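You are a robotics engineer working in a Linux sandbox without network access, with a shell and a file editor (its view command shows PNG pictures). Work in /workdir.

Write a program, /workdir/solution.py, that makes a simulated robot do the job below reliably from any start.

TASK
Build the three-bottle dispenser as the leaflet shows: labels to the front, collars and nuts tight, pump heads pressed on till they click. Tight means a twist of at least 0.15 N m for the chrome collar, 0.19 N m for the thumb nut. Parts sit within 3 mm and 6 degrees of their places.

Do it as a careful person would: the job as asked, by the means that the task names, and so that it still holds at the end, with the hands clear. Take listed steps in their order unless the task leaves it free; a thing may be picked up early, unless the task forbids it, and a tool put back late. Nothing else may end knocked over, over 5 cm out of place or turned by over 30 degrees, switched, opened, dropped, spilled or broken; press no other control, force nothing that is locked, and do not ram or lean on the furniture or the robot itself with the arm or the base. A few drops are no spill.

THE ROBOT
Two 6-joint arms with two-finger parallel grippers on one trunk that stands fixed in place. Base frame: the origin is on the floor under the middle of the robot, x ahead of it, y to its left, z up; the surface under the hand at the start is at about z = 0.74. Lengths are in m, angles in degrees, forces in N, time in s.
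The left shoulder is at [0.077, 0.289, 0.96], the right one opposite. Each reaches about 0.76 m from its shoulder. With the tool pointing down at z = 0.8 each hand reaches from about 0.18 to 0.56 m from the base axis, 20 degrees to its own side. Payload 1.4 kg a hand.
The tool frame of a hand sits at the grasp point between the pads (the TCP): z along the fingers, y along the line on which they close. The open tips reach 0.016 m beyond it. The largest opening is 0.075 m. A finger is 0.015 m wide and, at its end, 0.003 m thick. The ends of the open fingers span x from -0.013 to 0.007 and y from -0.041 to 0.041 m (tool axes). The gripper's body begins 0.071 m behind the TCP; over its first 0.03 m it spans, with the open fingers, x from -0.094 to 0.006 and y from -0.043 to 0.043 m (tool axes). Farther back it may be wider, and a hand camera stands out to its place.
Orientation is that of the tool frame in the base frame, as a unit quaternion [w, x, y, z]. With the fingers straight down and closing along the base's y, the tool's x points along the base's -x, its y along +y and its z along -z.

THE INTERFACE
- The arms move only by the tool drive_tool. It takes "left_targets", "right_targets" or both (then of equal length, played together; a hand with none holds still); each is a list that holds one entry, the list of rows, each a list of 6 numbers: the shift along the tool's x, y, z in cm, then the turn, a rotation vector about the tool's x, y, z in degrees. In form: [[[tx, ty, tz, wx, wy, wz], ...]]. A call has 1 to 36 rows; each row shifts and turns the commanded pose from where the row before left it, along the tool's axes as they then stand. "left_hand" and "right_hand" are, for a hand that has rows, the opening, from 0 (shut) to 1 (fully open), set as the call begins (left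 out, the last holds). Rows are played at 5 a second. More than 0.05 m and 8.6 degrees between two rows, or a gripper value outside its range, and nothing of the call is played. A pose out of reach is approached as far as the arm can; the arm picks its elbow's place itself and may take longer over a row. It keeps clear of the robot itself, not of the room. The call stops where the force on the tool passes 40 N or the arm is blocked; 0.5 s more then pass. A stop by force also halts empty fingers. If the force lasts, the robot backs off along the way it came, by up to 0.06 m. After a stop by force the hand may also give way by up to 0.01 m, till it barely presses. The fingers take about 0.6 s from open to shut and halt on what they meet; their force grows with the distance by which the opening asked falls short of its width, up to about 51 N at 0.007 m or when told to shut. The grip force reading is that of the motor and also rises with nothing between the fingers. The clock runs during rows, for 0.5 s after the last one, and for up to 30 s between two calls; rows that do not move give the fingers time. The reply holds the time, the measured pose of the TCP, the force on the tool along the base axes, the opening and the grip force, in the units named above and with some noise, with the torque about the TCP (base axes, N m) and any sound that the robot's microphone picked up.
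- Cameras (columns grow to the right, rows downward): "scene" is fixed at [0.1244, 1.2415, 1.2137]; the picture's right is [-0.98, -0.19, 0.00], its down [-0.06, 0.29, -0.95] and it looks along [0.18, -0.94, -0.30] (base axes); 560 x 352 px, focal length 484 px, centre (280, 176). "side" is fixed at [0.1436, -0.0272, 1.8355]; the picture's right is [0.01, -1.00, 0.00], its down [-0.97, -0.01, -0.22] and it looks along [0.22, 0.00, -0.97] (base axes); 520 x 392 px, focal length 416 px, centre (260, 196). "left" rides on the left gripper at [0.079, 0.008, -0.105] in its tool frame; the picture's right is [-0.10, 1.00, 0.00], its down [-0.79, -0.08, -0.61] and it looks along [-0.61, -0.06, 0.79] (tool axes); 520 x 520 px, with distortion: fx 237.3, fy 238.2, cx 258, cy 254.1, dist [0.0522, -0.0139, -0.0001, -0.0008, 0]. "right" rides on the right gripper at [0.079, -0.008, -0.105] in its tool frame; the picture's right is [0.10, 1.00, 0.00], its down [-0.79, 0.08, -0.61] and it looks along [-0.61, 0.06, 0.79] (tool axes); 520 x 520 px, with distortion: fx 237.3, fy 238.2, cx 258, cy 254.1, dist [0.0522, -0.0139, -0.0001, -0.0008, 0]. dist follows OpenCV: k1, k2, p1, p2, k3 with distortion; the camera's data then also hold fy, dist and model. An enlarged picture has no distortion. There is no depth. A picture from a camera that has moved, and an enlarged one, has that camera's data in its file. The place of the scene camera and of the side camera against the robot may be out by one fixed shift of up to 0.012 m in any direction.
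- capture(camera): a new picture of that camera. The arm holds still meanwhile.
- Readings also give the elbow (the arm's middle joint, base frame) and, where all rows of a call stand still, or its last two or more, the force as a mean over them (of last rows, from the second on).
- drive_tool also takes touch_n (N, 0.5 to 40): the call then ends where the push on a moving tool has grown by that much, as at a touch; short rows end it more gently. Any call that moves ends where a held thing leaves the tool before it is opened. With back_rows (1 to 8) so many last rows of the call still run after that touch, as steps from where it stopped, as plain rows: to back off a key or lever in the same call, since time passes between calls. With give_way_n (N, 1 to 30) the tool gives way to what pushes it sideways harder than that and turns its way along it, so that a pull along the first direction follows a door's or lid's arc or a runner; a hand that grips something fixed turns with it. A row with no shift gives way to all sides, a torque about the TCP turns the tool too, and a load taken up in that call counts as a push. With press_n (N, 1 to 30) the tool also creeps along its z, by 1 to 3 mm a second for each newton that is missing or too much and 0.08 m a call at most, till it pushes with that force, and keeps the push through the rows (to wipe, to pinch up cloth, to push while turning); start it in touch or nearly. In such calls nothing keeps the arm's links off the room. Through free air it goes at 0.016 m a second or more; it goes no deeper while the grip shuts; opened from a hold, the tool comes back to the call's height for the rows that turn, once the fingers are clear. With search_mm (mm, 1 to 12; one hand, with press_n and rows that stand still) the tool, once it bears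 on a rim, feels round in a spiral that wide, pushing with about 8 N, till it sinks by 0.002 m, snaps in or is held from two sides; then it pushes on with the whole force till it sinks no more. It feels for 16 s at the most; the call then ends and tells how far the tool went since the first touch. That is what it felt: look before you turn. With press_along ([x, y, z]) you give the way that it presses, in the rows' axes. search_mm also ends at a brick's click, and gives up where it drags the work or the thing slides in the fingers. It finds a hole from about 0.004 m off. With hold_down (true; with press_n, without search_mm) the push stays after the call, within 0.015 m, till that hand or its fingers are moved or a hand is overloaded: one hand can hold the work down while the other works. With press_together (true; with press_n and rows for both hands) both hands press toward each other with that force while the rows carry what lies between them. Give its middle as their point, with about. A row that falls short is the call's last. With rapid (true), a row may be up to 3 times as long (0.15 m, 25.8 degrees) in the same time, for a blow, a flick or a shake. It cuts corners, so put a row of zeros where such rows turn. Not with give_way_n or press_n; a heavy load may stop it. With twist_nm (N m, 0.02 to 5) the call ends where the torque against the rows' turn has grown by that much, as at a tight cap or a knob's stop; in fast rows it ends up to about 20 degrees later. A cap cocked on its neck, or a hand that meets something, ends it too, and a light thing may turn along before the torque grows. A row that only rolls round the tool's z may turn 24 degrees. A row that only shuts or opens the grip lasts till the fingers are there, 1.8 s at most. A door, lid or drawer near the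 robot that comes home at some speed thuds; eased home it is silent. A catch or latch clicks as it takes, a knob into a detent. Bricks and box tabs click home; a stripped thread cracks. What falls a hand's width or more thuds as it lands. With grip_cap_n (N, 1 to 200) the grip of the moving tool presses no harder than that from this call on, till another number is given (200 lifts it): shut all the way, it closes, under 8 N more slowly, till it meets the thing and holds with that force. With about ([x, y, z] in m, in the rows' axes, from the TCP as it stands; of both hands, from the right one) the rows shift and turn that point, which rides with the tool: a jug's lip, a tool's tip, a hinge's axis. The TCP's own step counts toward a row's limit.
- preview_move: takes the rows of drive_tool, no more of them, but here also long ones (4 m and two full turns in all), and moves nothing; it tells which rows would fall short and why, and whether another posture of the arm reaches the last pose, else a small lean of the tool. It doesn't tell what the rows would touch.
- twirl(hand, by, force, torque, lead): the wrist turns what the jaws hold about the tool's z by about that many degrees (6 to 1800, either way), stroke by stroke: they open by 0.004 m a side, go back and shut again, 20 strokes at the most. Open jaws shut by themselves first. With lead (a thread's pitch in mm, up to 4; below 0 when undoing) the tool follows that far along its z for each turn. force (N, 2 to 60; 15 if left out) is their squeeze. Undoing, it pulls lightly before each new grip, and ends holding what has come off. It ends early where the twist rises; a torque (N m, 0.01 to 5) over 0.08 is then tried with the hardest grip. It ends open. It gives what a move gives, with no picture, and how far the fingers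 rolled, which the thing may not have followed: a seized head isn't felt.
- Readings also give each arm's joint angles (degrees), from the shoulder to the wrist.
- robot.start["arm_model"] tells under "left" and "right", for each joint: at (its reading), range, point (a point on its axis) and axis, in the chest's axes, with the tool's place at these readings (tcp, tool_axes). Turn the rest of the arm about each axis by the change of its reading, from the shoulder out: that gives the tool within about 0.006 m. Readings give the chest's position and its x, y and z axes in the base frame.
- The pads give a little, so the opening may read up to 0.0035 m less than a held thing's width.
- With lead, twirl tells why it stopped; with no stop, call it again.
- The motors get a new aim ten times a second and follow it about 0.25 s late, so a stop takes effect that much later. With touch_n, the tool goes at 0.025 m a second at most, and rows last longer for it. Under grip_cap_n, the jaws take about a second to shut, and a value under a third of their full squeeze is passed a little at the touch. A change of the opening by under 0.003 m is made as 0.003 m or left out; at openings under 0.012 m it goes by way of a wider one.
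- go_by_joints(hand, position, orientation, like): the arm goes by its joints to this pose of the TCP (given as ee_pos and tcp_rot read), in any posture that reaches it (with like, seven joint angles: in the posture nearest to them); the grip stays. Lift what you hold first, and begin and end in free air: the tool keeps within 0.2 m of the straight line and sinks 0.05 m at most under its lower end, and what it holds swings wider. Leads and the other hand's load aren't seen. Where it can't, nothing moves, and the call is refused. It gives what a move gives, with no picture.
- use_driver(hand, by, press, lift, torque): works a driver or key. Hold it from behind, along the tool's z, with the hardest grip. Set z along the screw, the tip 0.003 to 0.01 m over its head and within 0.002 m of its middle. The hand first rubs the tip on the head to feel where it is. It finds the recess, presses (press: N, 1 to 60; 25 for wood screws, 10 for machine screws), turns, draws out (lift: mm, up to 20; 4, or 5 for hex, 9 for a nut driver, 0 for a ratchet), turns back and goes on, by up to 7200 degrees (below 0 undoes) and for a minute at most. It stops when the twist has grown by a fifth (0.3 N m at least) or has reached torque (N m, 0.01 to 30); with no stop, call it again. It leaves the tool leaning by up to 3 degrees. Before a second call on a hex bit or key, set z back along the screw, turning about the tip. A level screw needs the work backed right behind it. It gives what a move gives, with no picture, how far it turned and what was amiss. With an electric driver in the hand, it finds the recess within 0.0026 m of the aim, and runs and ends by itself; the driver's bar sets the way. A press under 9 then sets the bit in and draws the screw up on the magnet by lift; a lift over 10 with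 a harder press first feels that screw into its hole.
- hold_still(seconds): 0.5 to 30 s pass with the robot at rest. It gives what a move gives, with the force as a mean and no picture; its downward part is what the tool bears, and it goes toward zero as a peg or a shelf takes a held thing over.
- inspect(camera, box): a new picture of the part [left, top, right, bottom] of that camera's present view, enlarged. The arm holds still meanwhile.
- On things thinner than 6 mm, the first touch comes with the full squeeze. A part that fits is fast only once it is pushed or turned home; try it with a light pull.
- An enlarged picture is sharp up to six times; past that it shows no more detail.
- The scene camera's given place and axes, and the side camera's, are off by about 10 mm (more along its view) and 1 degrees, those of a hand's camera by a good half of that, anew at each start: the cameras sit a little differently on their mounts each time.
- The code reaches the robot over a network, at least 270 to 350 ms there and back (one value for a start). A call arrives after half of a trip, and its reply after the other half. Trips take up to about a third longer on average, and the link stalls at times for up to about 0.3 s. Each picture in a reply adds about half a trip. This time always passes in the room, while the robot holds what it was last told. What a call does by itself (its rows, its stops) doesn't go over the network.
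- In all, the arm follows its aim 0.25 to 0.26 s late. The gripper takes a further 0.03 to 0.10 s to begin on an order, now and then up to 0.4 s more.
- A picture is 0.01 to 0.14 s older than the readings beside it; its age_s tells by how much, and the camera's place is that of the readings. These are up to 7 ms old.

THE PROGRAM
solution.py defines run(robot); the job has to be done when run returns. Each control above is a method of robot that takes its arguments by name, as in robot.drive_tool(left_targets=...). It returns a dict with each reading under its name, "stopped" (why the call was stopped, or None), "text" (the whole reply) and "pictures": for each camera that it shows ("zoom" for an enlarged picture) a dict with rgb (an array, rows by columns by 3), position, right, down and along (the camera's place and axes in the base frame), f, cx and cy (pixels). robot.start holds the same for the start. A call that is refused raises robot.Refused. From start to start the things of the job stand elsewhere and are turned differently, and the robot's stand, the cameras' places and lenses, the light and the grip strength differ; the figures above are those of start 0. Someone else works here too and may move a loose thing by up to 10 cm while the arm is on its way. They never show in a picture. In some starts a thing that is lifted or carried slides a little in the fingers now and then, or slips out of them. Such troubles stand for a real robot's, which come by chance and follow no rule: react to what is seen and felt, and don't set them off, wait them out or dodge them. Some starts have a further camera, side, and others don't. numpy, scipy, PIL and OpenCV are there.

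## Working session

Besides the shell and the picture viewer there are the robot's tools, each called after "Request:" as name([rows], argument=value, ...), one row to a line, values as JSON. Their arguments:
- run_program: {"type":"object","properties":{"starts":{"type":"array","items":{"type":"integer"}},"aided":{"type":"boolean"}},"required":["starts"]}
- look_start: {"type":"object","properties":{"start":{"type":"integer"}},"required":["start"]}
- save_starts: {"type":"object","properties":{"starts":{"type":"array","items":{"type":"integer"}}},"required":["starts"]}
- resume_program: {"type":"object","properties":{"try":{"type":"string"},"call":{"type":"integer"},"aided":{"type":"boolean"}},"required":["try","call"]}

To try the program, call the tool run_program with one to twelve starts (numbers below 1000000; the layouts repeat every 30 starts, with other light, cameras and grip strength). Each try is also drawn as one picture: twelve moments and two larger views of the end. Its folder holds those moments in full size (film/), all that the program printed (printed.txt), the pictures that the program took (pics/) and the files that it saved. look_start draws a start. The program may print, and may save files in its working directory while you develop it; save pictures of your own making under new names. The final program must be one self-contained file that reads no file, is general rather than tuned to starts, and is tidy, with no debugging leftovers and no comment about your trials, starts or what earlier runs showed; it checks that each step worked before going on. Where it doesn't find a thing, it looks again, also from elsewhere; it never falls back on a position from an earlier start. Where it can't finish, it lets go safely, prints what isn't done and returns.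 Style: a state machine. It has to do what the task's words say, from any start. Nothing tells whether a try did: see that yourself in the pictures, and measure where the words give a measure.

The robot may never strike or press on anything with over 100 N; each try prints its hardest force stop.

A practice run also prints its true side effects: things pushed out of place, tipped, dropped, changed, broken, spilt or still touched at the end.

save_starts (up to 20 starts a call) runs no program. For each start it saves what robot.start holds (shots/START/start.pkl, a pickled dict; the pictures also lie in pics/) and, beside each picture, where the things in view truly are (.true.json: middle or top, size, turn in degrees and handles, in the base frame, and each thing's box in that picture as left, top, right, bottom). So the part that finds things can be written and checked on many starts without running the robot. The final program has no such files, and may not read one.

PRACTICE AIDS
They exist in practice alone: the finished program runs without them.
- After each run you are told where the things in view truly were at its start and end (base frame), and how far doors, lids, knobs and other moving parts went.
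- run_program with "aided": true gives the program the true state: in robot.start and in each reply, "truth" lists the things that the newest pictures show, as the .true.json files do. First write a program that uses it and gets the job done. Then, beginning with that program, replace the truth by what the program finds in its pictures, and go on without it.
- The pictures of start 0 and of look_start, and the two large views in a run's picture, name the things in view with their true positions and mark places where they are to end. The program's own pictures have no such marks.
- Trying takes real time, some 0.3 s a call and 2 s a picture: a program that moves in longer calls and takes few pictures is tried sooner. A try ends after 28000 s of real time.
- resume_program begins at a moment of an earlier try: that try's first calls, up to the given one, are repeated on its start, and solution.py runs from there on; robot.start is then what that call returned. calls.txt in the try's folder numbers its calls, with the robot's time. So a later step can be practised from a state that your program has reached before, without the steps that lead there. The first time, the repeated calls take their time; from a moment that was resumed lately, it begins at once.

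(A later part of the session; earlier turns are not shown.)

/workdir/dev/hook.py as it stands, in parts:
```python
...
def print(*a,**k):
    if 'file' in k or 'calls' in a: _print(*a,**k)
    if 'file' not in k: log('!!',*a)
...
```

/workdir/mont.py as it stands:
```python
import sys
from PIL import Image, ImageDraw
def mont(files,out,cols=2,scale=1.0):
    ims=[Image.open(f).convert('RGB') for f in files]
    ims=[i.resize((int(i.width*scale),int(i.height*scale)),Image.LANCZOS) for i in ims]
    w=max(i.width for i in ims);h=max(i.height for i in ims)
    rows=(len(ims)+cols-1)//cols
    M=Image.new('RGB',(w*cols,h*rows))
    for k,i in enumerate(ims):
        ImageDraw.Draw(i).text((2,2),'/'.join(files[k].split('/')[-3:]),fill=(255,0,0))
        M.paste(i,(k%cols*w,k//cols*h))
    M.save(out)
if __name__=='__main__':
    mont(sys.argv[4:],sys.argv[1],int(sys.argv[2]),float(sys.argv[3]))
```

View /workdir/runs/046_start115/film.png

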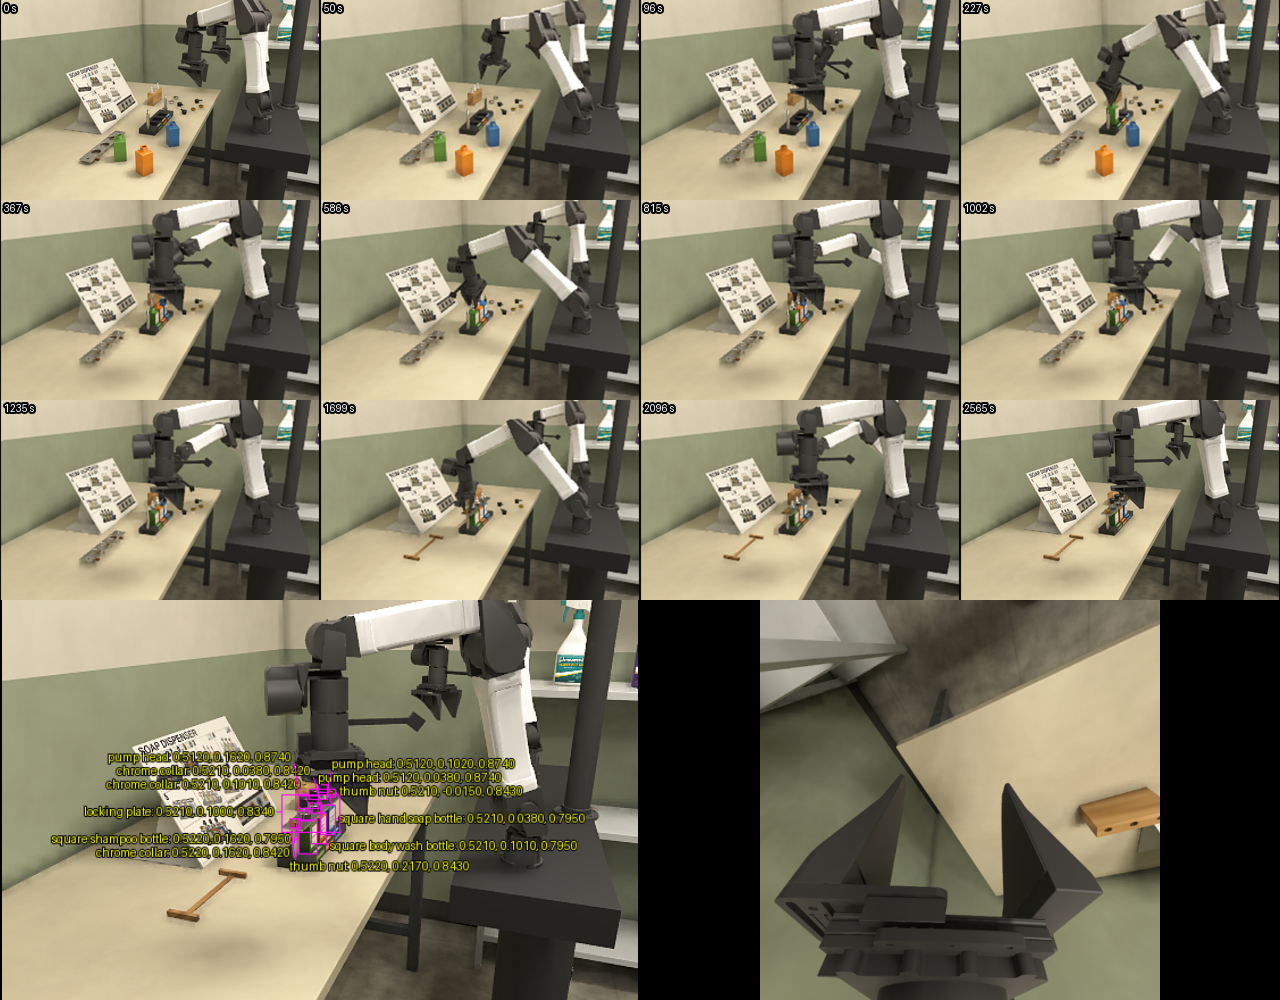

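Request:
run_program(starts=[151,156,159,162,165,168,173,178])

```text
start 151: the program ran to its end; ended at 1991 s after 874 calls; force stops 0; side effects: none; picture: runs/047_start151/film.png
truly, at the start (base frame, m): square shampoo bottle middle [0.453, 0.366, 0.789], turned -99.0 degrees; white pump middle [0.65, -0.202, 0.795], turned -90.0 degrees; square body wash bottle middle [0.421, 0.477, 0.789], turned -130.0 degrees; white pump middle [0.65, -0.25, 0.795], turned -90.0 degrees; square hand soap bottle middle [0.446, 0.253, 0.789], turned -106.0 degrees; white pump middle [0.65, -0.298, 0.795], turned -90.0 degrees; locking plate middle [0.63, 0.35, 0.754], turned -90.0 degrees; chrome collar middle [0.535, -0.121, 0.747], turned -115.0 degrees; pump head middle [0.441, -0.083, 0.75], turned 147.0 degrees; chrome collar middle [0.55, -0.253, 0.747], turned -87.0 degrees; pump head middle [0.479, -0.201, 0.75], turned -95.0 degrees; chrome collar middle [0.491, -0.298, 0.747], turned -110.0 degrees; pump head middle [0.399, -0.358, 0.75], turned -102.0 degrees; thumb nut middle [0.372, -0.151, 0.747], turned 44.0 degrees; thumb nut middle [0.409, -0.299, 0.747], turned 165.0 degrees; dispenser stand middle [0.52, 0.05, 0.795], turned -90.0 degrees
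truly, at the end (base frame, m): square shampoo bottle middle [0.521, 0.113, 0.795], turned -90.0 degrees; white pump middle [0.521, 0.113, 0.825], turned -21.0 degrees; square body wash bottle middle [0.521, 0.051, 0.795], turned -91.0 degrees; white pump middle [0.522, -0.01, 0.825], turned -98.0 degrees; square hand soap bottle middle [0.521, -0.011, 0.795], turned -90.0 degrees; white pump middle [0.522, 0.052, 0.825], turned -58.0 degrees; locking plate middle [0.521, 0.05, 0.834], turned -90.0 degrees; chrome collar middle [0.521, -0.011, 0.842], turned -179.0 degrees; pump head middle [0.511, 0.113, 0.874], turned -91.0 degrees; chrome collar middle [0.521, 0.051, 0.842], turned -51.0 degrees; pump head middle [0.512, 0.052, 0.874], turned -91.0 degrees; chrome collar middle [0.521, 0.113, 0.842], turned -70.0 degrees; pump head middle [0.512, -0.01, 0.874], turned -91.0 degrees; thumb nut middle [0.521, 0.167, 0.843], turned 63.0 degrees; thumb nut middle [0.521, -0.065, 0.843], turned -118.0 degrees
The dispenser is built.

start 156: the program ran to its end; ended at 3683 s after 1157 calls; force stops 0; side effects: none; picture: runs/047_start156/film.png
truly, at the start (base frame, m): square shampoo bottle middle [0.393, 0.313, 0.789], turned 104.0 degrees; white pump middle [0.5, -0.252, 0.795], turned -90.0 degrees; square body wash bottle middle [0.238, 0.406, 0.789], turned -81.0 degrees; white pump middle [0.5, -0.3, 0.795], turned -90.0 degrees; square hand soap bottle middle [0.214, 0.234, 0.789], turned -102.0 degrees; white pump middle [0.5, -0.348, 0.795], turned -90.0 degrees; locking plate middle [0.48, 0.3, 0.754], turned -90.0 degrees; chrome collar middle [0.28, -0.243, 0.747], turned -79.0 degrees; pump head middle [0.46, -0.175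, 0.75], turned -145.0 degrees; chrome collar middle [0.316, -0.326, 0.747], turned 23.0 degrees; pump head middle [0.292, -0.16, 0.75], turned -43.0 degrees; chrome collar middle [0.414, -0.393, 0.747], turned -115.0 degrees; pump head middle [0.234, -0.352, 0.75], turned -45.0 degrees; thumb nut middle [0.222, -0.266, 0.747], turned -22.0 degrees; thumb nut middle [0.206, -0.209, 0.747], turned -100.0 degrees; dispenser stand middle [0.37, 0.0, 0.795], turned -90.0 degrees
truly, at the end (base frame, m): square shampoo bottle middle [0.37, 0.062, 0.795], turned -89.0 degrees; white pump middle [0.37, 0.062, 0.825], turned -108.0 degrees; square body wash bottle middle [0.37, 0.0, 0.795], turned -91.0 degrees; white pump middle [0.37, -0.062, 0.825], turned 173.0 degrees; square hand soap bottle middle [0.369, -0.062, 0.795], turned -91.0 degrees; white pump middle [0.37, 0.0, 0.825], turned 16.0 degrees; locking plate middle [0.369, 0.001, 0.834], turned -90.0 degrees; chrome collar middle [0.369, -0.062, 0.842], turned -78.0 degrees; pump head middle [0.361, 0.062, 0.874], turned -90.0 degrees; chrome collar middle [0.37, 0.0, 0.842], turned 62.0 degrees; pump head middle [0.361, -0.062, 0.875], turned -90.0 degrees; chrome collar middle [0.37, 0.062, 0.842], turned -106.0 degrees; pump head middle [0.36, 0.0, 0.874], turned -90.0 degrees; thumb nut middle [0.37, 0.116, 0.843], turned 102.0 degrees; thumb nut middle [0.37, -0.116, 0.843], turned -142.0 degrees
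grip: the fingers missed the bottle
verify: the bottle does not sit right
bring: the right hand did not arrive (stopped in row 9 (right hand): the held thing left the tool; the commanded pose is now the measured one)
bring: the left hand did not arrive (stopped in row 8 (left hand): the held thing left the tool; the commanded pose is now the measured one)
bring: the left hand did not arrive (stopped in row 1 (left hand): the held thing left the tool; the commanded pose is now the measured one)
The dispenser is built.

start 159: the program ran to its end; ended at 2527 s after 1041 calls; force stops 1, the hardest at 40 N; side effects: none; picture: runs/047_start159/film.png
truly, at the start (base frame, m): square shampoo bottle middle [0.24, 0.319, 0.789], turned 133.0 degrees; white pump middle [0.5, -0.152, 0.795], turned -90.0 degrees; square body wash bottle middle [0.28, 0.532, 0.789], turned 157.0 degrees; white pump middle [0.5, -0.2, 0.795], turned -90.0 degrees; square hand soap bottle middle [0.346, 0.297, 0.789], turned -80.0 degrees; white pump middle [0.5, -0.248, 0.795], turned -90.0 degrees; locking plate middle [0.48, 0.4, 0.754], turned -90.0 degrees; chrome collar middle [0.399, -0.125, 0.747], turned -81.0 degrees; pump head middle [0.321, -0.081, 0.75], turned -107.0 degrees; chrome collar middle [0.471, -0.085, 0.747], turned -114.0 degrees; pump head middle [0.315, -0.209, 0.75], turned 147.0 degrees; chrome collar middle [0.377, -0.238, 0.747], turned 32.0 degrees; pump head middle [0.273, -0.304, 0.75], turned -78.0 degrees; thumb nut middle [0.211, -0.029, 0.747], turned -105.0 degrees; thumb nut middle [0.229, -0.191, 0.747], turned -90.0 degrees; dispenser stand middle [0.37, 0.1, 0.795], turned -90.0 degrees
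truly, at the end (base frame, m): square shampoo bottle middle [0.371, 0.162, 0.795], turned -92.0 degrees; white pump middle [0.371, 0.101, 0.825], turned -111.0 degrees; square body wash bottle middle [0.37, 0.101, 0.795], turned -90.0 degrees; white pump middle [0.37, 0.038, 0.825], turned -127.0 degrees; square hand soap bottle middle [0.37, 0.038, 0.795], turned -90.0 degrees; white pump middle [0.372, 0.162, 0.825], turned -97.0 degrees; locking plate middle [0.37, 0.101, 0.834], turned -90.0 degrees; chrome collar middle [0.371, 0.162, 0.842], turned -115.0 degrees; pump head middle [0.362, 0.162, 0.874], turned -90.0 degrees; chrome collar middle [0.37, 0.038, 0.842], turned -146.0 degrees; pump head middle [0.361, 0.101, 0.874], turned -90.0 degrees; chrome collar middle [0.37, 0.101, 0.842], turned 124.0 degrees; pump head middle [0.36, 0.038, 0.875], turned -90.0 degrees; thumb nut middle [0.37, -0.016, 0.843], turned 146.0 degrees; thumb nut middle [0.371, 0.216, 0.843], turned -75.0 degrees; dispenser stand middle [0.371, 0.1, 0.795], turned -90.0 degrees
bring: the left hand did not arrive (stopped in row 33 (left hand): the held thing left the tool; the commanded pose is now the measured one)
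grip: the fingers missed the bottle
grip: the fingers missed the bottle
grip: the fingers missed the bottle
The dispenser is built.

start 162: the program ran to its end; ended at 1888 s after 787 calls; force stops 0; side effects: none; picture: runs/047_start162/film.png
truly, at the start (base frame, m): square shampoo bottle middle [0.309, 0.365, 0.789], turned -53.0 degrees; white pump middle [0.55, -0.202, 0.795], turned -90.0 degrees; square body wash bottle middle [0.317, 0.451, 0.789], turned -126.0 degrees; white pump middle [0.55, -0.25, 0.795], turned -90.0 degrees; square hand soap bottle middle [0.366, 0.257, 0.789], turned 46.0 degrees; white pump middle [0.55, -0.298, 0.795], turned -90.0 degrees; locking plate middle [0.532, 0.348, 0.754], turned -91.0 degrees; chrome collar middle [0.414, -0.133, 0.747], turned -110.0 degrees; pump head middle [0.338, -0.178, 0.75], turned -51.0 degrees; chrome collar middle [0.478, -0.239, 0.747], turned -123.0 degrees; pump head middle [0.372, -0.255, 0.75], turned -95.0 degrees; chrome collar middle [0.394, -0.368, 0.747], turned -71.0 degrees; pump head middle [0.401, -0.309, 0.75], turned -89.0 degrees; thumb nut middle [0.332, -0.092, 0.747], turned 116.0 degrees; thumb nut middle [0.296, -0.311, 0.747], turned -72.0 degrees; dispenser stand middle [0.42, 0.05, 0.795], turned -90.0 degrees
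truly, at the end (base frame, m): square shampoo bottle middle [0.421, 0.113, 0.795], turned -90.0 degrees; white pump middle [0.421, 0.051, 0.825], turned -104.0 degrees; square body wash bottle middle [0.42, 0.051, 0.795], turned -91.0 degrees; white pump middle [0.421, -0.01, 0.825], turned -145.0 degrees; square hand soap bottle middle [0.42, -0.011, 0.795], turned -91.0 degrees; white pump middle [0.421, 0.114, 0.825], turned -89.0 degrees; locking plate middle [0.42, 0.051, 0.834], turned -91.0 degrees; chrome collar middle [0.421, 0.113, 0.842], turned -163.0 degrees; pump head middle [0.411, 0.051, 0.874], turned -91.0 degrees; chrome collar middle [0.42, 0.051, 0.842], turned -104.0 degrees; pump head middle [0.411, -0.01, 0.874], turned -90.0 degrees; chrome collar middle [0.42, -0.011, 0.842], turned -77.0 degrees; pump head middle [0.412, 0.114, 0.875], turned -92.0 degrees; thumb nut middle [0.421, 0.167, 0.843], turned 129.0 degrees; thumb nut middle [0.42, -0.065, 0.843], turned 25.0 degrees
The dispenser is built.

start 165: the program ran to its end; ended at 2248 s after 967 calls; force stops 1, the hardest at 40 N; side effects: none; picture: runs/047_start165/film.png
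truly, at the start (base frame, m): square shampoo bottle middle [0.554, 0.22, 0.789], turned -61.0 degrees; white pump middle [0.65, -0.302, 0.795], turned -90.0 degrees; square body wash bottle middle [0.529, 0.325, 0.789], turned 165.0 degrees; white pump middle [0.65, -0.35, 0.795], turned -90.0 degrees; square hand soap bottle middle [0.387, 0.101, 0.789], turned -153.0 degrees; white pump middle [0.65, -0.398, 0.795], turned -90.0 degrees; locking plate middle [0.63, 0.25, 0.754], turned -90.0 degrees; chrome collar middle [0.544, -0.252, 0.747], turned 17.0 degrees; pump head middle [0.459, -0.226, 0.75], turned -147.0 degrees; chrome collar middle [0.484, -0.308, 0.747], turned -100.0 degrees; pump head middle [0.45, -0.357, 0.75], turned -97.0 degrees; chrome collar middle [0.563, -0.344, 0.747], turned -93.0 degrees; pump head middle [0.448, -0.464, 0.75], turned -37.0 degrees; thumb nut middle [0.384, -0.323, 0.747], turned -94.0 degrees; thumb nut middle [0.353, -0.273, 0.747], turned -99.0 degrees; dispenser stand middle [0.52, -0.05, 0.795], turned -90.0 degrees
truly, at the end (base frame, m): square shampoo bottle middle [0.521, 0.014, 0.795], turned -91.0 degrees; white pump middle [0.522, 0.014, 0.825], turned -59.0 degrees; square body wash bottle middle [0.521, -0.048, 0.795], turned -90.0 degrees; white pump middle [0.522, -0.111, 0.825], turned -83.0 degrees; square hand soap bottle middle [0.521, -0.111, 0.795], turned -91.0 degrees; white pump middle [0.521, -0.048, 0.825], turned -91.0 degrees; locking plate middle [0.521, -0.049, 0.834], turned -91.0 degrees; chrome collar middle [0.521, 0.014, 0.842], turned 27.0 degrees; pump head middle [0.511, -0.048, 0.874], turned -91.0 degrees; chrome collar middle [0.521, -0.111, 0.842], turned -126.0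 degrees; pump head middle [0.512, 0.014, 0.874], turned -91.0 degrees; chrome collar middle [0.521, -0.048, 0.842], turned -90.0 degrees; pump head middle [0.512, -0.111, 0.874], turned -90.0 degrees; thumb nut middle [0.521, -0.165, 0.843], turned -35.0 degrees; thumb nut middle [0.521, 0.067, 0.843], turned -26.0 degrees
bring: the left hand did not arrive (stopped in row 3 (left hand): the force on the tool passed its limit at 40 N (the readings are from after the stop); the commanded pose is now the measured one)
The dispenser is built.

start 168: the program ran to its end; ended at 1875 s after 803 calls; force stops 0; side effects: none; picture: runs/047_start168/film.png
truly, at the start (base frame, m): square shampoo bottle middle [0.295, 0.246, 0.789], turned -88.0 degrees; white pump middle [0.55, -0.202, 0.795], turned -90.0 degrees; square body wash bottle middle [0.403, 0.542, 0.789], turned 77.0 degrees; white pump middle [0.55, -0.25, 0.795], turned -90.0 degrees; square hand soap bottle middle [0.38, 0.314, 0.789], turned -105.0 degrees; white pump middle [0.55, -0.298, 0.795], turned -90.0 degrees; locking plate middle [0.53, 0.35, 0.754], turned -90.0 degrees; chrome collar middle [0.486, -0.173, 0.747], turned -51.0 degrees; pump head middle [0.382, -0.146, 0.75], turned -108.0 degrees; chrome collar middle [0.472, -0.248, 0.747], turned -96.0 degrees; pump head middle [0.375, -0.235, 0.75], turned -124.0 degrees; chrome collar middle [0.449, -0.334, 0.747], turned -56.0 degrees; pump head middle [0.347, -0.37, 0.75], turned -40.0 degrees; thumb nut middle [0.326, -0.082, 0.747], turned -94.0 degrees; thumb nut middle [0.294, -0.199, 0.747], turned 144.0 degrees; dispenser stand middle [0.42, 0.05, 0.795], turned -90.0 degrees
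truly, at the end (base frame, m): square shampoo bottle middle [0.421, 0.113, 0.795], turned -90.0 degrees; white pump middle [0.42, 0.051, 0.825], turned -107.0 degrees; square body wash bottle middle [0.421, 0.051, 0.795], turned -90.0 degrees; white pump middle [0.421, -0.012, 0.825], turned -93.0 degrees; square hand soap bottle middle [0.42, -0.011, 0.795], turned -90.0 degrees; white pump middle [0.422, 0.114, 0.825], turned -128.0 degrees; locking plate middle [0.42, 0.051, 0.834], turned -90.0 degrees; chrome collar middle [0.42, -0.011, 0.842], turned -13.0 degrees; pump head middle [0.413, 0.114, 0.875], turned -91.0 degrees; chrome collar middle [0.421, 0.113, 0.842], turned -108.0 degrees; pump head middle [0.411, 0.051, 0.874], turned -91.0 degrees; chrome collar middle [0.421, 0.051, 0.842], turned -46.0 degrees; pump head middle [0.411, -0.012, 0.875], turned -90.0 degrees; thumb nut middle [0.421, 0.167, 0.843], turned -66.0 degrees; thumb nut middle [0.421, -0.065, 0.843], turned 116.0 degrees
The dispenser is built.

start 173: the program ran to its end; ended at 6566 s after 2279 calls; force stops 0; side effects: none; picture: runs/047_start173/film.png
truly, at the start (base frame, m): square shampoo bottle middle [0.448, 0.301, 0.789], turned -116.0 degrees; white pump middle [0.55, -0.252, 0.795], turned -90.0 degrees; square body wash bottle middle [0.363, 0.315, 0.789], turned 36.0 degrees; white pump middle [0.55, -0.3, 0.795], turned -90.0 degrees; square hand soap bottle middle [0.374, 0.215, 0.789], turned -79.0 degrees; white pump middle [0.55, -0.348, 0.795], turned -90.0 degrees; locking plate middle [0.53, 0.3, 0.754], turned -90.0 degrees; chrome collar middle [0.559, -0.17, 0.747], turned 50.0 degrees; pump head middle [0.312, -0.096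, 0.75], turned 131.0 degrees; chrome collar middle [0.477, -0.215, 0.747], turned -85.0 degrees; pump head middle [0.308, -0.263, 0.75], turned -96.0 degrees; chrome collar middle [0.422, -0.388, 0.747], turned -114.0 degrees; pump head middle [0.386, -0.296, 0.75], turned 23.0 degrees; thumb nut middle [0.274, -0.197, 0.747], turned -109.0 degrees; thumb nut middle [0.298, -0.37, 0.747], turned -111.0 degrees; dispenser stand middle [0.42, 0.0, 0.795], turned -90.0 degrees
truly, at the end (base frame, m): square shampoo bottle middle [0.422, 0.064, 0.795], turned -90.0 degrees; white pump middle [0.423, 0.064, 0.825], turned -11.0 degrees; square body wash bottle middle [0.423, 0.002, 0.795], turned -90.0 degrees; white pump middle [0.422, -0.061, 0.825], turned -45.0 degrees; square hand soap bottle middle [0.423, -0.061, 0.795], turned -92.0 degrees; white pump middle [0.424, 0.003, 0.825], turned -58.0 degrees; locking plate middle [0.422, 0.001, 0.834], turned -90.0 degrees; chrome collar middle [0.423, -0.061, 0.842], turned 71.0 degrees; pump head middle [0.414, 0.064, 0.874], turned -90.0 degrees; chrome collar middle [0.422, 0.064, 0.842], turned -40.0 degrees; pump head middle [0.415, 0.005, 0.874], turned -106.0 degrees; chrome collar middle [0.423, 0.002, 0.842], turned -54.0 degrees; pump head middle [0.383, -0.293, 0.75], turned 26.0 degrees; thumb nut middle [0.423, 0.117, 0.843], turned -103.0 degrees; thumb nut middle [0.422, -0.115, 0.843], turned -1.0 degrees
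verify: the head does not sit right
insert: the head does not go down
insert: the head does not go down
insert: the head does not go down
insert: the head does not go down
insert: the head does not go down
insert: the head does not go down
insert: the head does not go down
insert: the head does not go down
insert: the head does not go down
insert: the head does not go down
insert: the head does not go down
insert: the head does not go down
insert: the head does not go down
insert: the head does not go down
insert: the head does not go down
insert: the head does not go down
insert: the head does not go down
insert: the head does not go down
Not done: head at 0 mm, head at -62 mm

start 178: the program ran to its end; ended at 1845 s after 745 calls; force stops 0; side effects: none; picture: runs/047_start178/film.png
truly, at the start (base frame, m): square shampoo bottle middle [0.348, 0.296, 0.789], turned 161.0 degrees; white pump middle [0.5, -0.252, 0.795], turned -90.0 degrees; square body wash bottle middle [0.316, 0.416, 0.789], turned -84.0 degrees; white pump middle [0.5, -0.3, 0.795], turned -90.0 degrees; square hand soap bottle middle [0.279, 0.197, 0.789], turned -98.0 degrees; white pump middle [0.5, -0.348, 0.795], turned -90.0 degrees; locking plate middle [0.48, 0.3, 0.754], turned -90.0 degrees; chrome collar middle [0.45, -0.151, 0.747], turned -68.0 degrees; pump head middle [0.272, -0.24, 0.75], turned -111.0 degrees; chrome collar middle [0.409, -0.268, 0.747], turned -92.0 degrees; pump head middle [0.311, -0.178, 0.75], turned -73.0 degrees; chrome collar middle [0.335, -0.243, 0.747], turned -60.0 degrees; pump head middle [0.286, -0.303, 0.75], turned 105.0 degrees; thumb nut middle [0.232, -0.141, 0.747], turned -61.0 degrees; thumb nut middle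 [0.213, -0.293, 0.747], turned -74.0 degrees; dispenser stand middle [0.37, 0.0, 0.795], turned -90.0 degrees
truly, at the end (base frame, m): square shampoo bottle middle [0.371, 0.063, 0.795], turned -91.0 degrees; white pump middle [0.37, 0.0, 0.825], turned -126.0 degrees; square body wash bottle middle [0.37, 0.0, 0.795], turned -92.0 degrees; white pump middle [0.37, -0.061, 0.825], turned -142.0 degrees; square hand soap bottle middle [0.37, -0.061, 0.795], turned -91.0 degrees; white pump middle [0.371, 0.063, 0.825], turned 21.0 degrees; locking plate middle [0.369, 0.001, 0.834], turned -90.0 degrees; chrome collar middle [0.371, 0.063, 0.842], turned -39.0 degrees; pump head middle [0.36, 0.0, 0.875], turned -90.0 degrees; chrome collar middle [0.37, -0.061, 0.842], turned -123.0 degrees; pump head middle [0.361, 0.063, 0.874], turned -90.0 degrees; chrome collar middle [0.37, 0.0, 0.842], turned -27.0 degrees; pump head middle [0.361, -0.061, 0.874], turned -90.0 degrees; thumb nut middle [0.37, 0.116, 0.843], turned -66.0 degrees; thumb nut middle [0.37, -0.116, 0.843], turned -102.0 degrees
The dispenser is built.
```

```bash
cd /workdir; ls runs/047_start173/pics | wc -l; ls runs/047_start173/pics | grep png | sed -n '1,3p;300,303p'; grep -n -E "inspect|capture" runs/047_start173/calls.txt | awk '{n++; if(n%20==0) print n, $0}' | head -30; head -3 runs/047_start173/calls.txt
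```

```text
2184
000_left.png
000_right.png
000_scene.png
1430_zoom.png
1432_right.png
1433_zoom.png
1435_right.png
20 33:33 73.6 s inspect
40 69:69 183.3 s inspect
60 109:109 266.7 s capture
80 146:146 344.9 s inspect
100 184:184 418.6 s inspect
120 221:221 491.5 s inspect
140 316:316 690.7 s inspect
160 404:404 884.8 s capture
180 465:465 1051.8 s inspect
200 512:512 1170.2 s inspect
220 592:592 1368.3 s inspect
240 648:648 1526.8 s inspect
260 707:707 1689.8 s inspect
280 744:744 1748.9 s inspect
300 786:786 1938.7 s inspect
320 819:819 2135.0 s inspect
340 861:861 2505.9 s capture
360 905:905 2853.5 s inspect
380 947:947 3189.2 s inspect
400 977:977 3351.2 s inspect
420 1009:1009 3516.9 s inspect
440 1040:1040 3672.5 s inspect
460 1075:1075 3840.7 s capture
480 1112:1112 3911.3 s inspect
500 1150:1150 3997.6 s inspect
520 1188:1188 4091.8 s inspect
540 1229:1229 4182.2 s inspect
560 1266:1266 4266.7 s inspect
580 1302:1302 4327.6 s inspect
600 1343:1343 4436.9 s inspect
1 5.0 s drive_tool
2 9.8 s drive_tool
3 10.1 s capture
```

View /workdir/runs/047_start173/film.png

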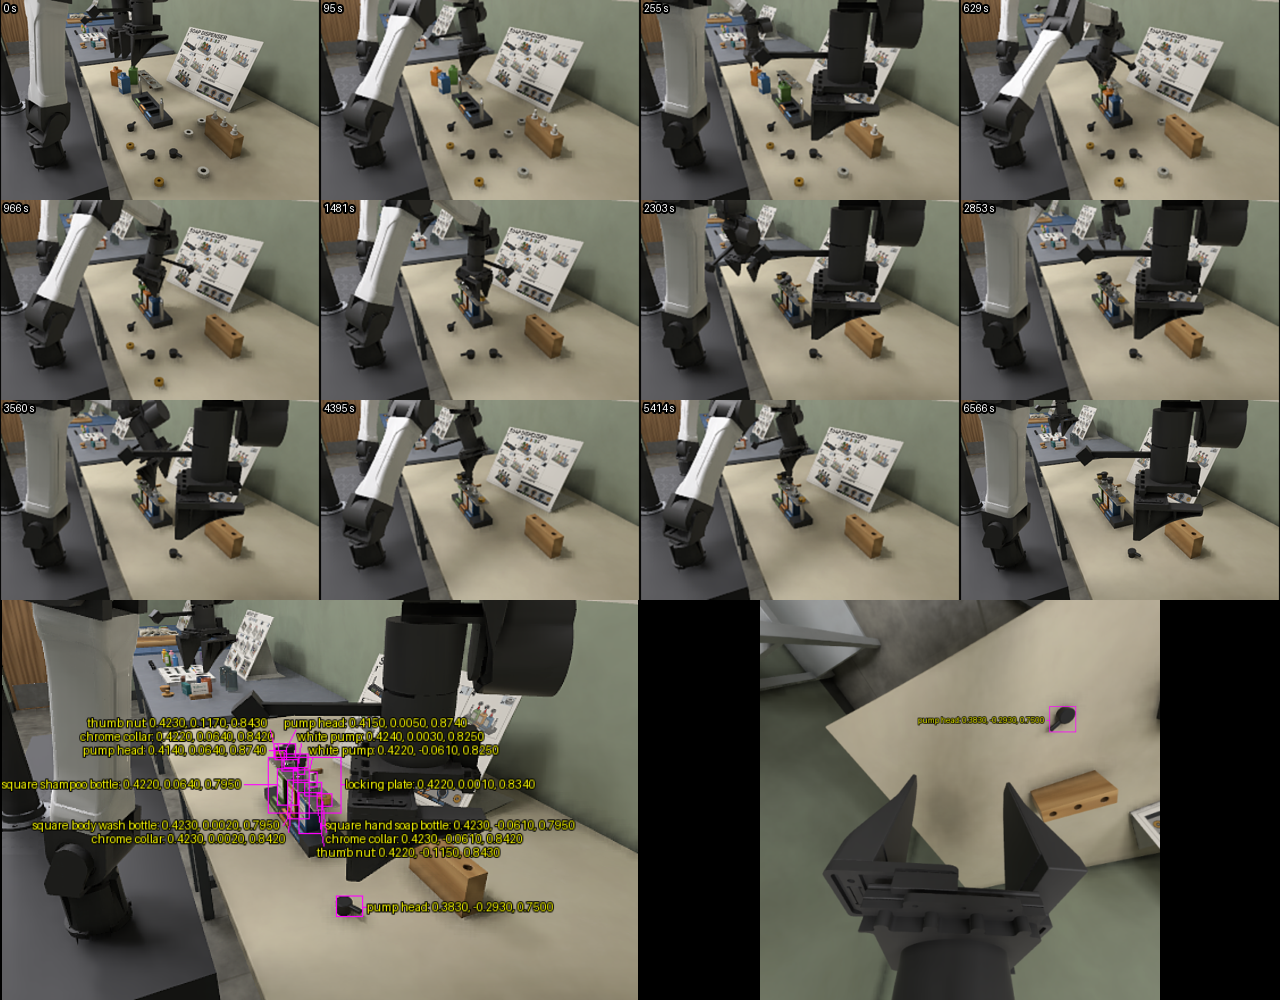

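```bash
cd /workdir && sed -n '725,790p' runs/047_start173/calls.txt | awk '{printf "%s:%s:%s  ", $1,$2,substr($4,1,3)}'; echo; python3 mont.py /tmp/m.png 6 0.5 $(ls runs/047_start173/pics/7[3-7][0-9]_*.png)
```

```text
725:1720.5:dri  726:1725.4:dri  727:1725.7:ins  728:1729.2:dri  729:1729.5:ins  730:1731.7:dri  731:1733.4:dri  732:1733.7:ins  733:1739.5:dri  734:1739.8:cap  735:1740.3:ins  736:1742.3:dri  737:1742.6:cap  738:1743.2:ins  739:1745.2:dri  740:1745.5:cap  741:1746.1:ins  742:1748.0:dri  743:1748.3:cap  744:1748.9:ins  745:1750.8:dri  746:1754.2:dri  747:1754.5:ins  748:1758.0:dri  749:1761.2:dri  750:1764.5:dri  751:1767.7:dri  752:1770.5:dri  753:1771.9:dri  754:1773.9:dri  755:1774.2:cap  756:1774.8:ins  757:1778.6:dri  758:1778.9:cap  759:1779.5:ins  760:1785.1:dri  761:1785.4:cap  762:1786.0:ins  763:1787.7:dri  764:1789.9:dri  765:1795.3:dri  766:1795.6:cap  767:1796.2:ins  768:1800.3:dri  769:1800.8:ins  770:1818.1:dri  771:1818.4:ins  772:1834.9:dri  773:1835.2:ins  774:1856.0:dri  775:1856.4:cap  776:1857.0:ins  777:1862.1:dri  778:1862.3:cap  779:1862.9:ins  780:1870.5:dri  781:1870.8:cap  782:1871.4:ins  783:1908.9:dri  784:1909.3:ins  785:1938.4:dri  786:1938.7:ins  787:1962.2:dri  788:1962.5:cap  789:1963.0:ins  790:1968.8:dri  
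```

View /tmp/m.png

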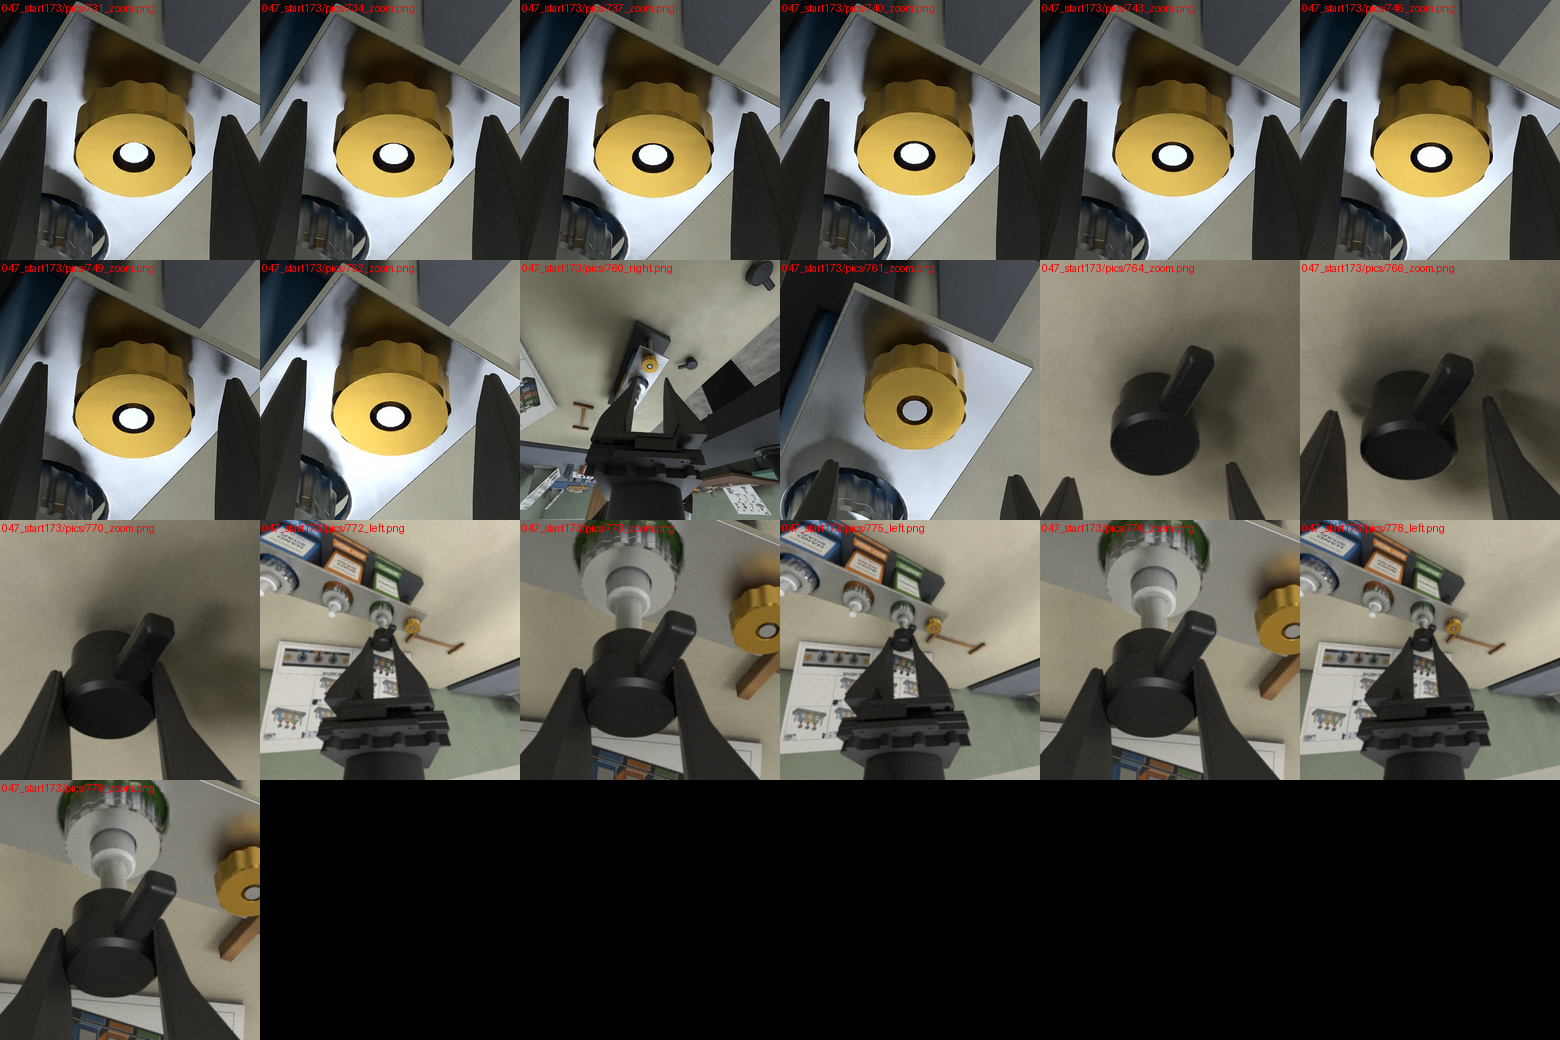

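```bash
cd /workdir && python3 - <<'EOF' > /tmp/l.txt
import os
d='runs/047_start173/'
P=sorted([f for f in os.listdir(d+'pics') if f.endswith('png') and not f.startswith('000')],key=lambda f:int(f.split('_')[0]))
C=[int(l.split()[0]) for l in open(d+'calls.txt') if 'inspect' in l or 'capture' in l]
import sys
for c,p in zip(C,P):
    if 727<=c<=769 and 'zoom' in p: print(d+'pics/'+p); print(c,p,file=sys.stderr)
EOF
python3 mont.py /tmp/m.png 5 0.6 $(cat /tmp/l.txt); grep -n "def head_shape" -A14 src/20_shapes.py; cat src/30_vision.py | sed -n '/^class Fit/,$p'
```

```text
118:def head_shape():
119-    shape = Shape(1.5).cylinder(10.9, 0, 10.8).ring(10.9, 0).ring(4.2, 0)
120-    shape.cylinder(13, 10.8, 19.45).ring(13, 10.8).ring(13, 19.45)
121-    shape.cone((13, 11.5), 19.45, 21).ring(11.5, 21)
122-    return shape.rounded_block((-31.9, -10), (-3.87, 3.87), (13.1, 19.4), 1.7)
123-
124-
125-def plate_shape():
126-    shape = Shape(4).block((-25, 25), (-132, 132), (0, 4)).rectangle((-25, 25), (-132, 132), (4,))
127-    for y in POCKETS:
128-        shape.ring(18.7, 4, (0, y))
129-    for y in POSTS:
130-        shape.ring(4.6, 4, (0, y))
131-    return shape
132-
class Fit:
    """The pose of a shape that puts its outline on the edges in a picture.

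    spread holds, as columns, the moves (shift and turn about the pivot) by which the guess may
    be off, each one standard deviation long. quality is the share of the visible outline that
    found its edge.
    """

    def __init__(self, view, shape, guess, spread, others=(), pivot=None):
        self.view, self.shape, self.guess, self.others = view, shape, guess, others
        self.spread = np.diag(spread) if np.ndim(spread) == 1 else spread
        self.spread = self.spread[:, self.spread.any(0)]
        self.pivot = guess[:3, 3] if pivot is None else pivot
        self.pose, self.quality, self.share, self.count = guess, 0.0, 0.0, 0
        self.amounts = np.zeros(self.spread.shape[1])
        edges = self.edges(2)
        if len(edges.local) < 12:
            return
        width = np.percentile(np.linalg.norm(edges.jacobian @ self.spread, axis=1), 85)
        self.search(1.5 * width)
        self.search(min(1.5 * width, 9 * np.median(edges.noise)))
        self.refine()

    def edges(self, reach):
        twist = self.spread @ self.amounts
        self.pose = pose(twist[:3]) @ about(self.pivot, twist[3:]) @ self.guess
        return Edges(self.view, self.shape, self.pose, self.pivot + twist[:3], self.others, reach)

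    def search(self, width):
        """Tries many moves of about this many pixels, and narrows down on the best."""
        edges, size = self.edges(min(2.4 * width + 3, 110)), len(self.amounts)
        slope, random = edges.jacobian @ self.spread, np.random.default_rng(0)
        best, count = np.zeros((1, size)), len(slope)
        if not count:
            return
        for share in (1, 0.35, 0.2, 0.12, 0.07):
            scatter = np.linalg.cholesky(np.linalg.inv(
                2 * slope.T @ slope / count / (share * width) ** 2 + np.eye(size) / 4))
            pool = np.repeat(best, 1000 // len(best), 0)
            pool += random.normal(size=pool.shape) @ scatter.T * random.random((len(pool), 1))
            score = edges.scores(pool @ self.spread.T, 0.3 * share * width) / count
            score -= 0.004 * ((pool + self.amounts) ** 2).sum(1)
            best = pool[np.argsort(-score)[:25]]
        self.amounts = self.amounts + best[0]

    def refine(self):
        for loose in (6, 4, 3, 2, 1.5, 1.5):
            edges = self.edges(12)
            if len(edges.local) < 12:
                self.quality = 0.0
                return
            offset, distinct = edges.nearest(1 + loose * np.median(edges.noise))
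            slope = edges.jacobian @ self.spread
            change = np.zeros(len(self.amounts))
            for _ in range(4):
                miss = (offset - slope @ change) / edges.noise
                weight = distinct / edges.noise ** 2 / (1 + (miss / loose) ** 2) ** 2 / 4
                normal = slope.T @ (weight[:, None] * slope) + np.eye(len(change))
                change = np.linalg.solve(normal, slope.T @ (weight * offset) - self.amounts)
            self.amounts = self.amounts + change
        self.information = edges.jacobian.T @ (weight[:, None] * edges.jacobian)
        self.matched = distinct & (np.abs(miss) < 2.5)
        self.local, self.share = edges.local, edges.share
        self.quality, self.count = self.matched.mean(), self.matched.sum()
        self.twist = self.spread @ self.amounts
        self.edges(2)


def fingertip(light, expected, inward, scale):
    """The pixel of a fingertip's inner corner, or None if it does not stand out clearly."""
    reach, fine = int(16 * MM * scale), 8
    corner = np.maximum(expected.round().astype(int) - reach, 0)
    patch = light[corner[1]:corner[1] + 2 * reach, corner[0]:corner[0] + 2 * reach]
    patch = cv2.resize(patch, None, fx=fine, fy=fine, interpolation=cv2.INTER_CUBIC)
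    dark, bright = np.percentile(patch[-fine:], 5), np.median(patch)
    labels = cv2.connectedComponents((patch < 0.6 * dark + 0.4 * bright).astype(np.uint8))[1]
    rows, columns = np.nonzero(labels == labels[-1, patch[-1].argmin()])
    across = columns[rows == rows.min() + int(1.5 * MM * scale * fine)]
    if rows.min() == 0 or not len(across) or not 3.2 < np.ptp(across) / fine / scale / MM < 5:
        return None
    edge = inward * ((inward * across).max() + 0.5)
    return corner + (np.array([edge + 0.5, rows.min()]) / fine - 0.5)

727 793_zoom.png
729 795_zoom.png
732 799_zoom.png
735 802_zoom.png
738 805_zoom.png
741 808_zoom.png
744 811_zoom.png
747 814_zoom.png
756 823_zoom.png
759 826_zoom.png
762 829_zoom.png
767 834_zoom.png
769 836_zoom.png
```

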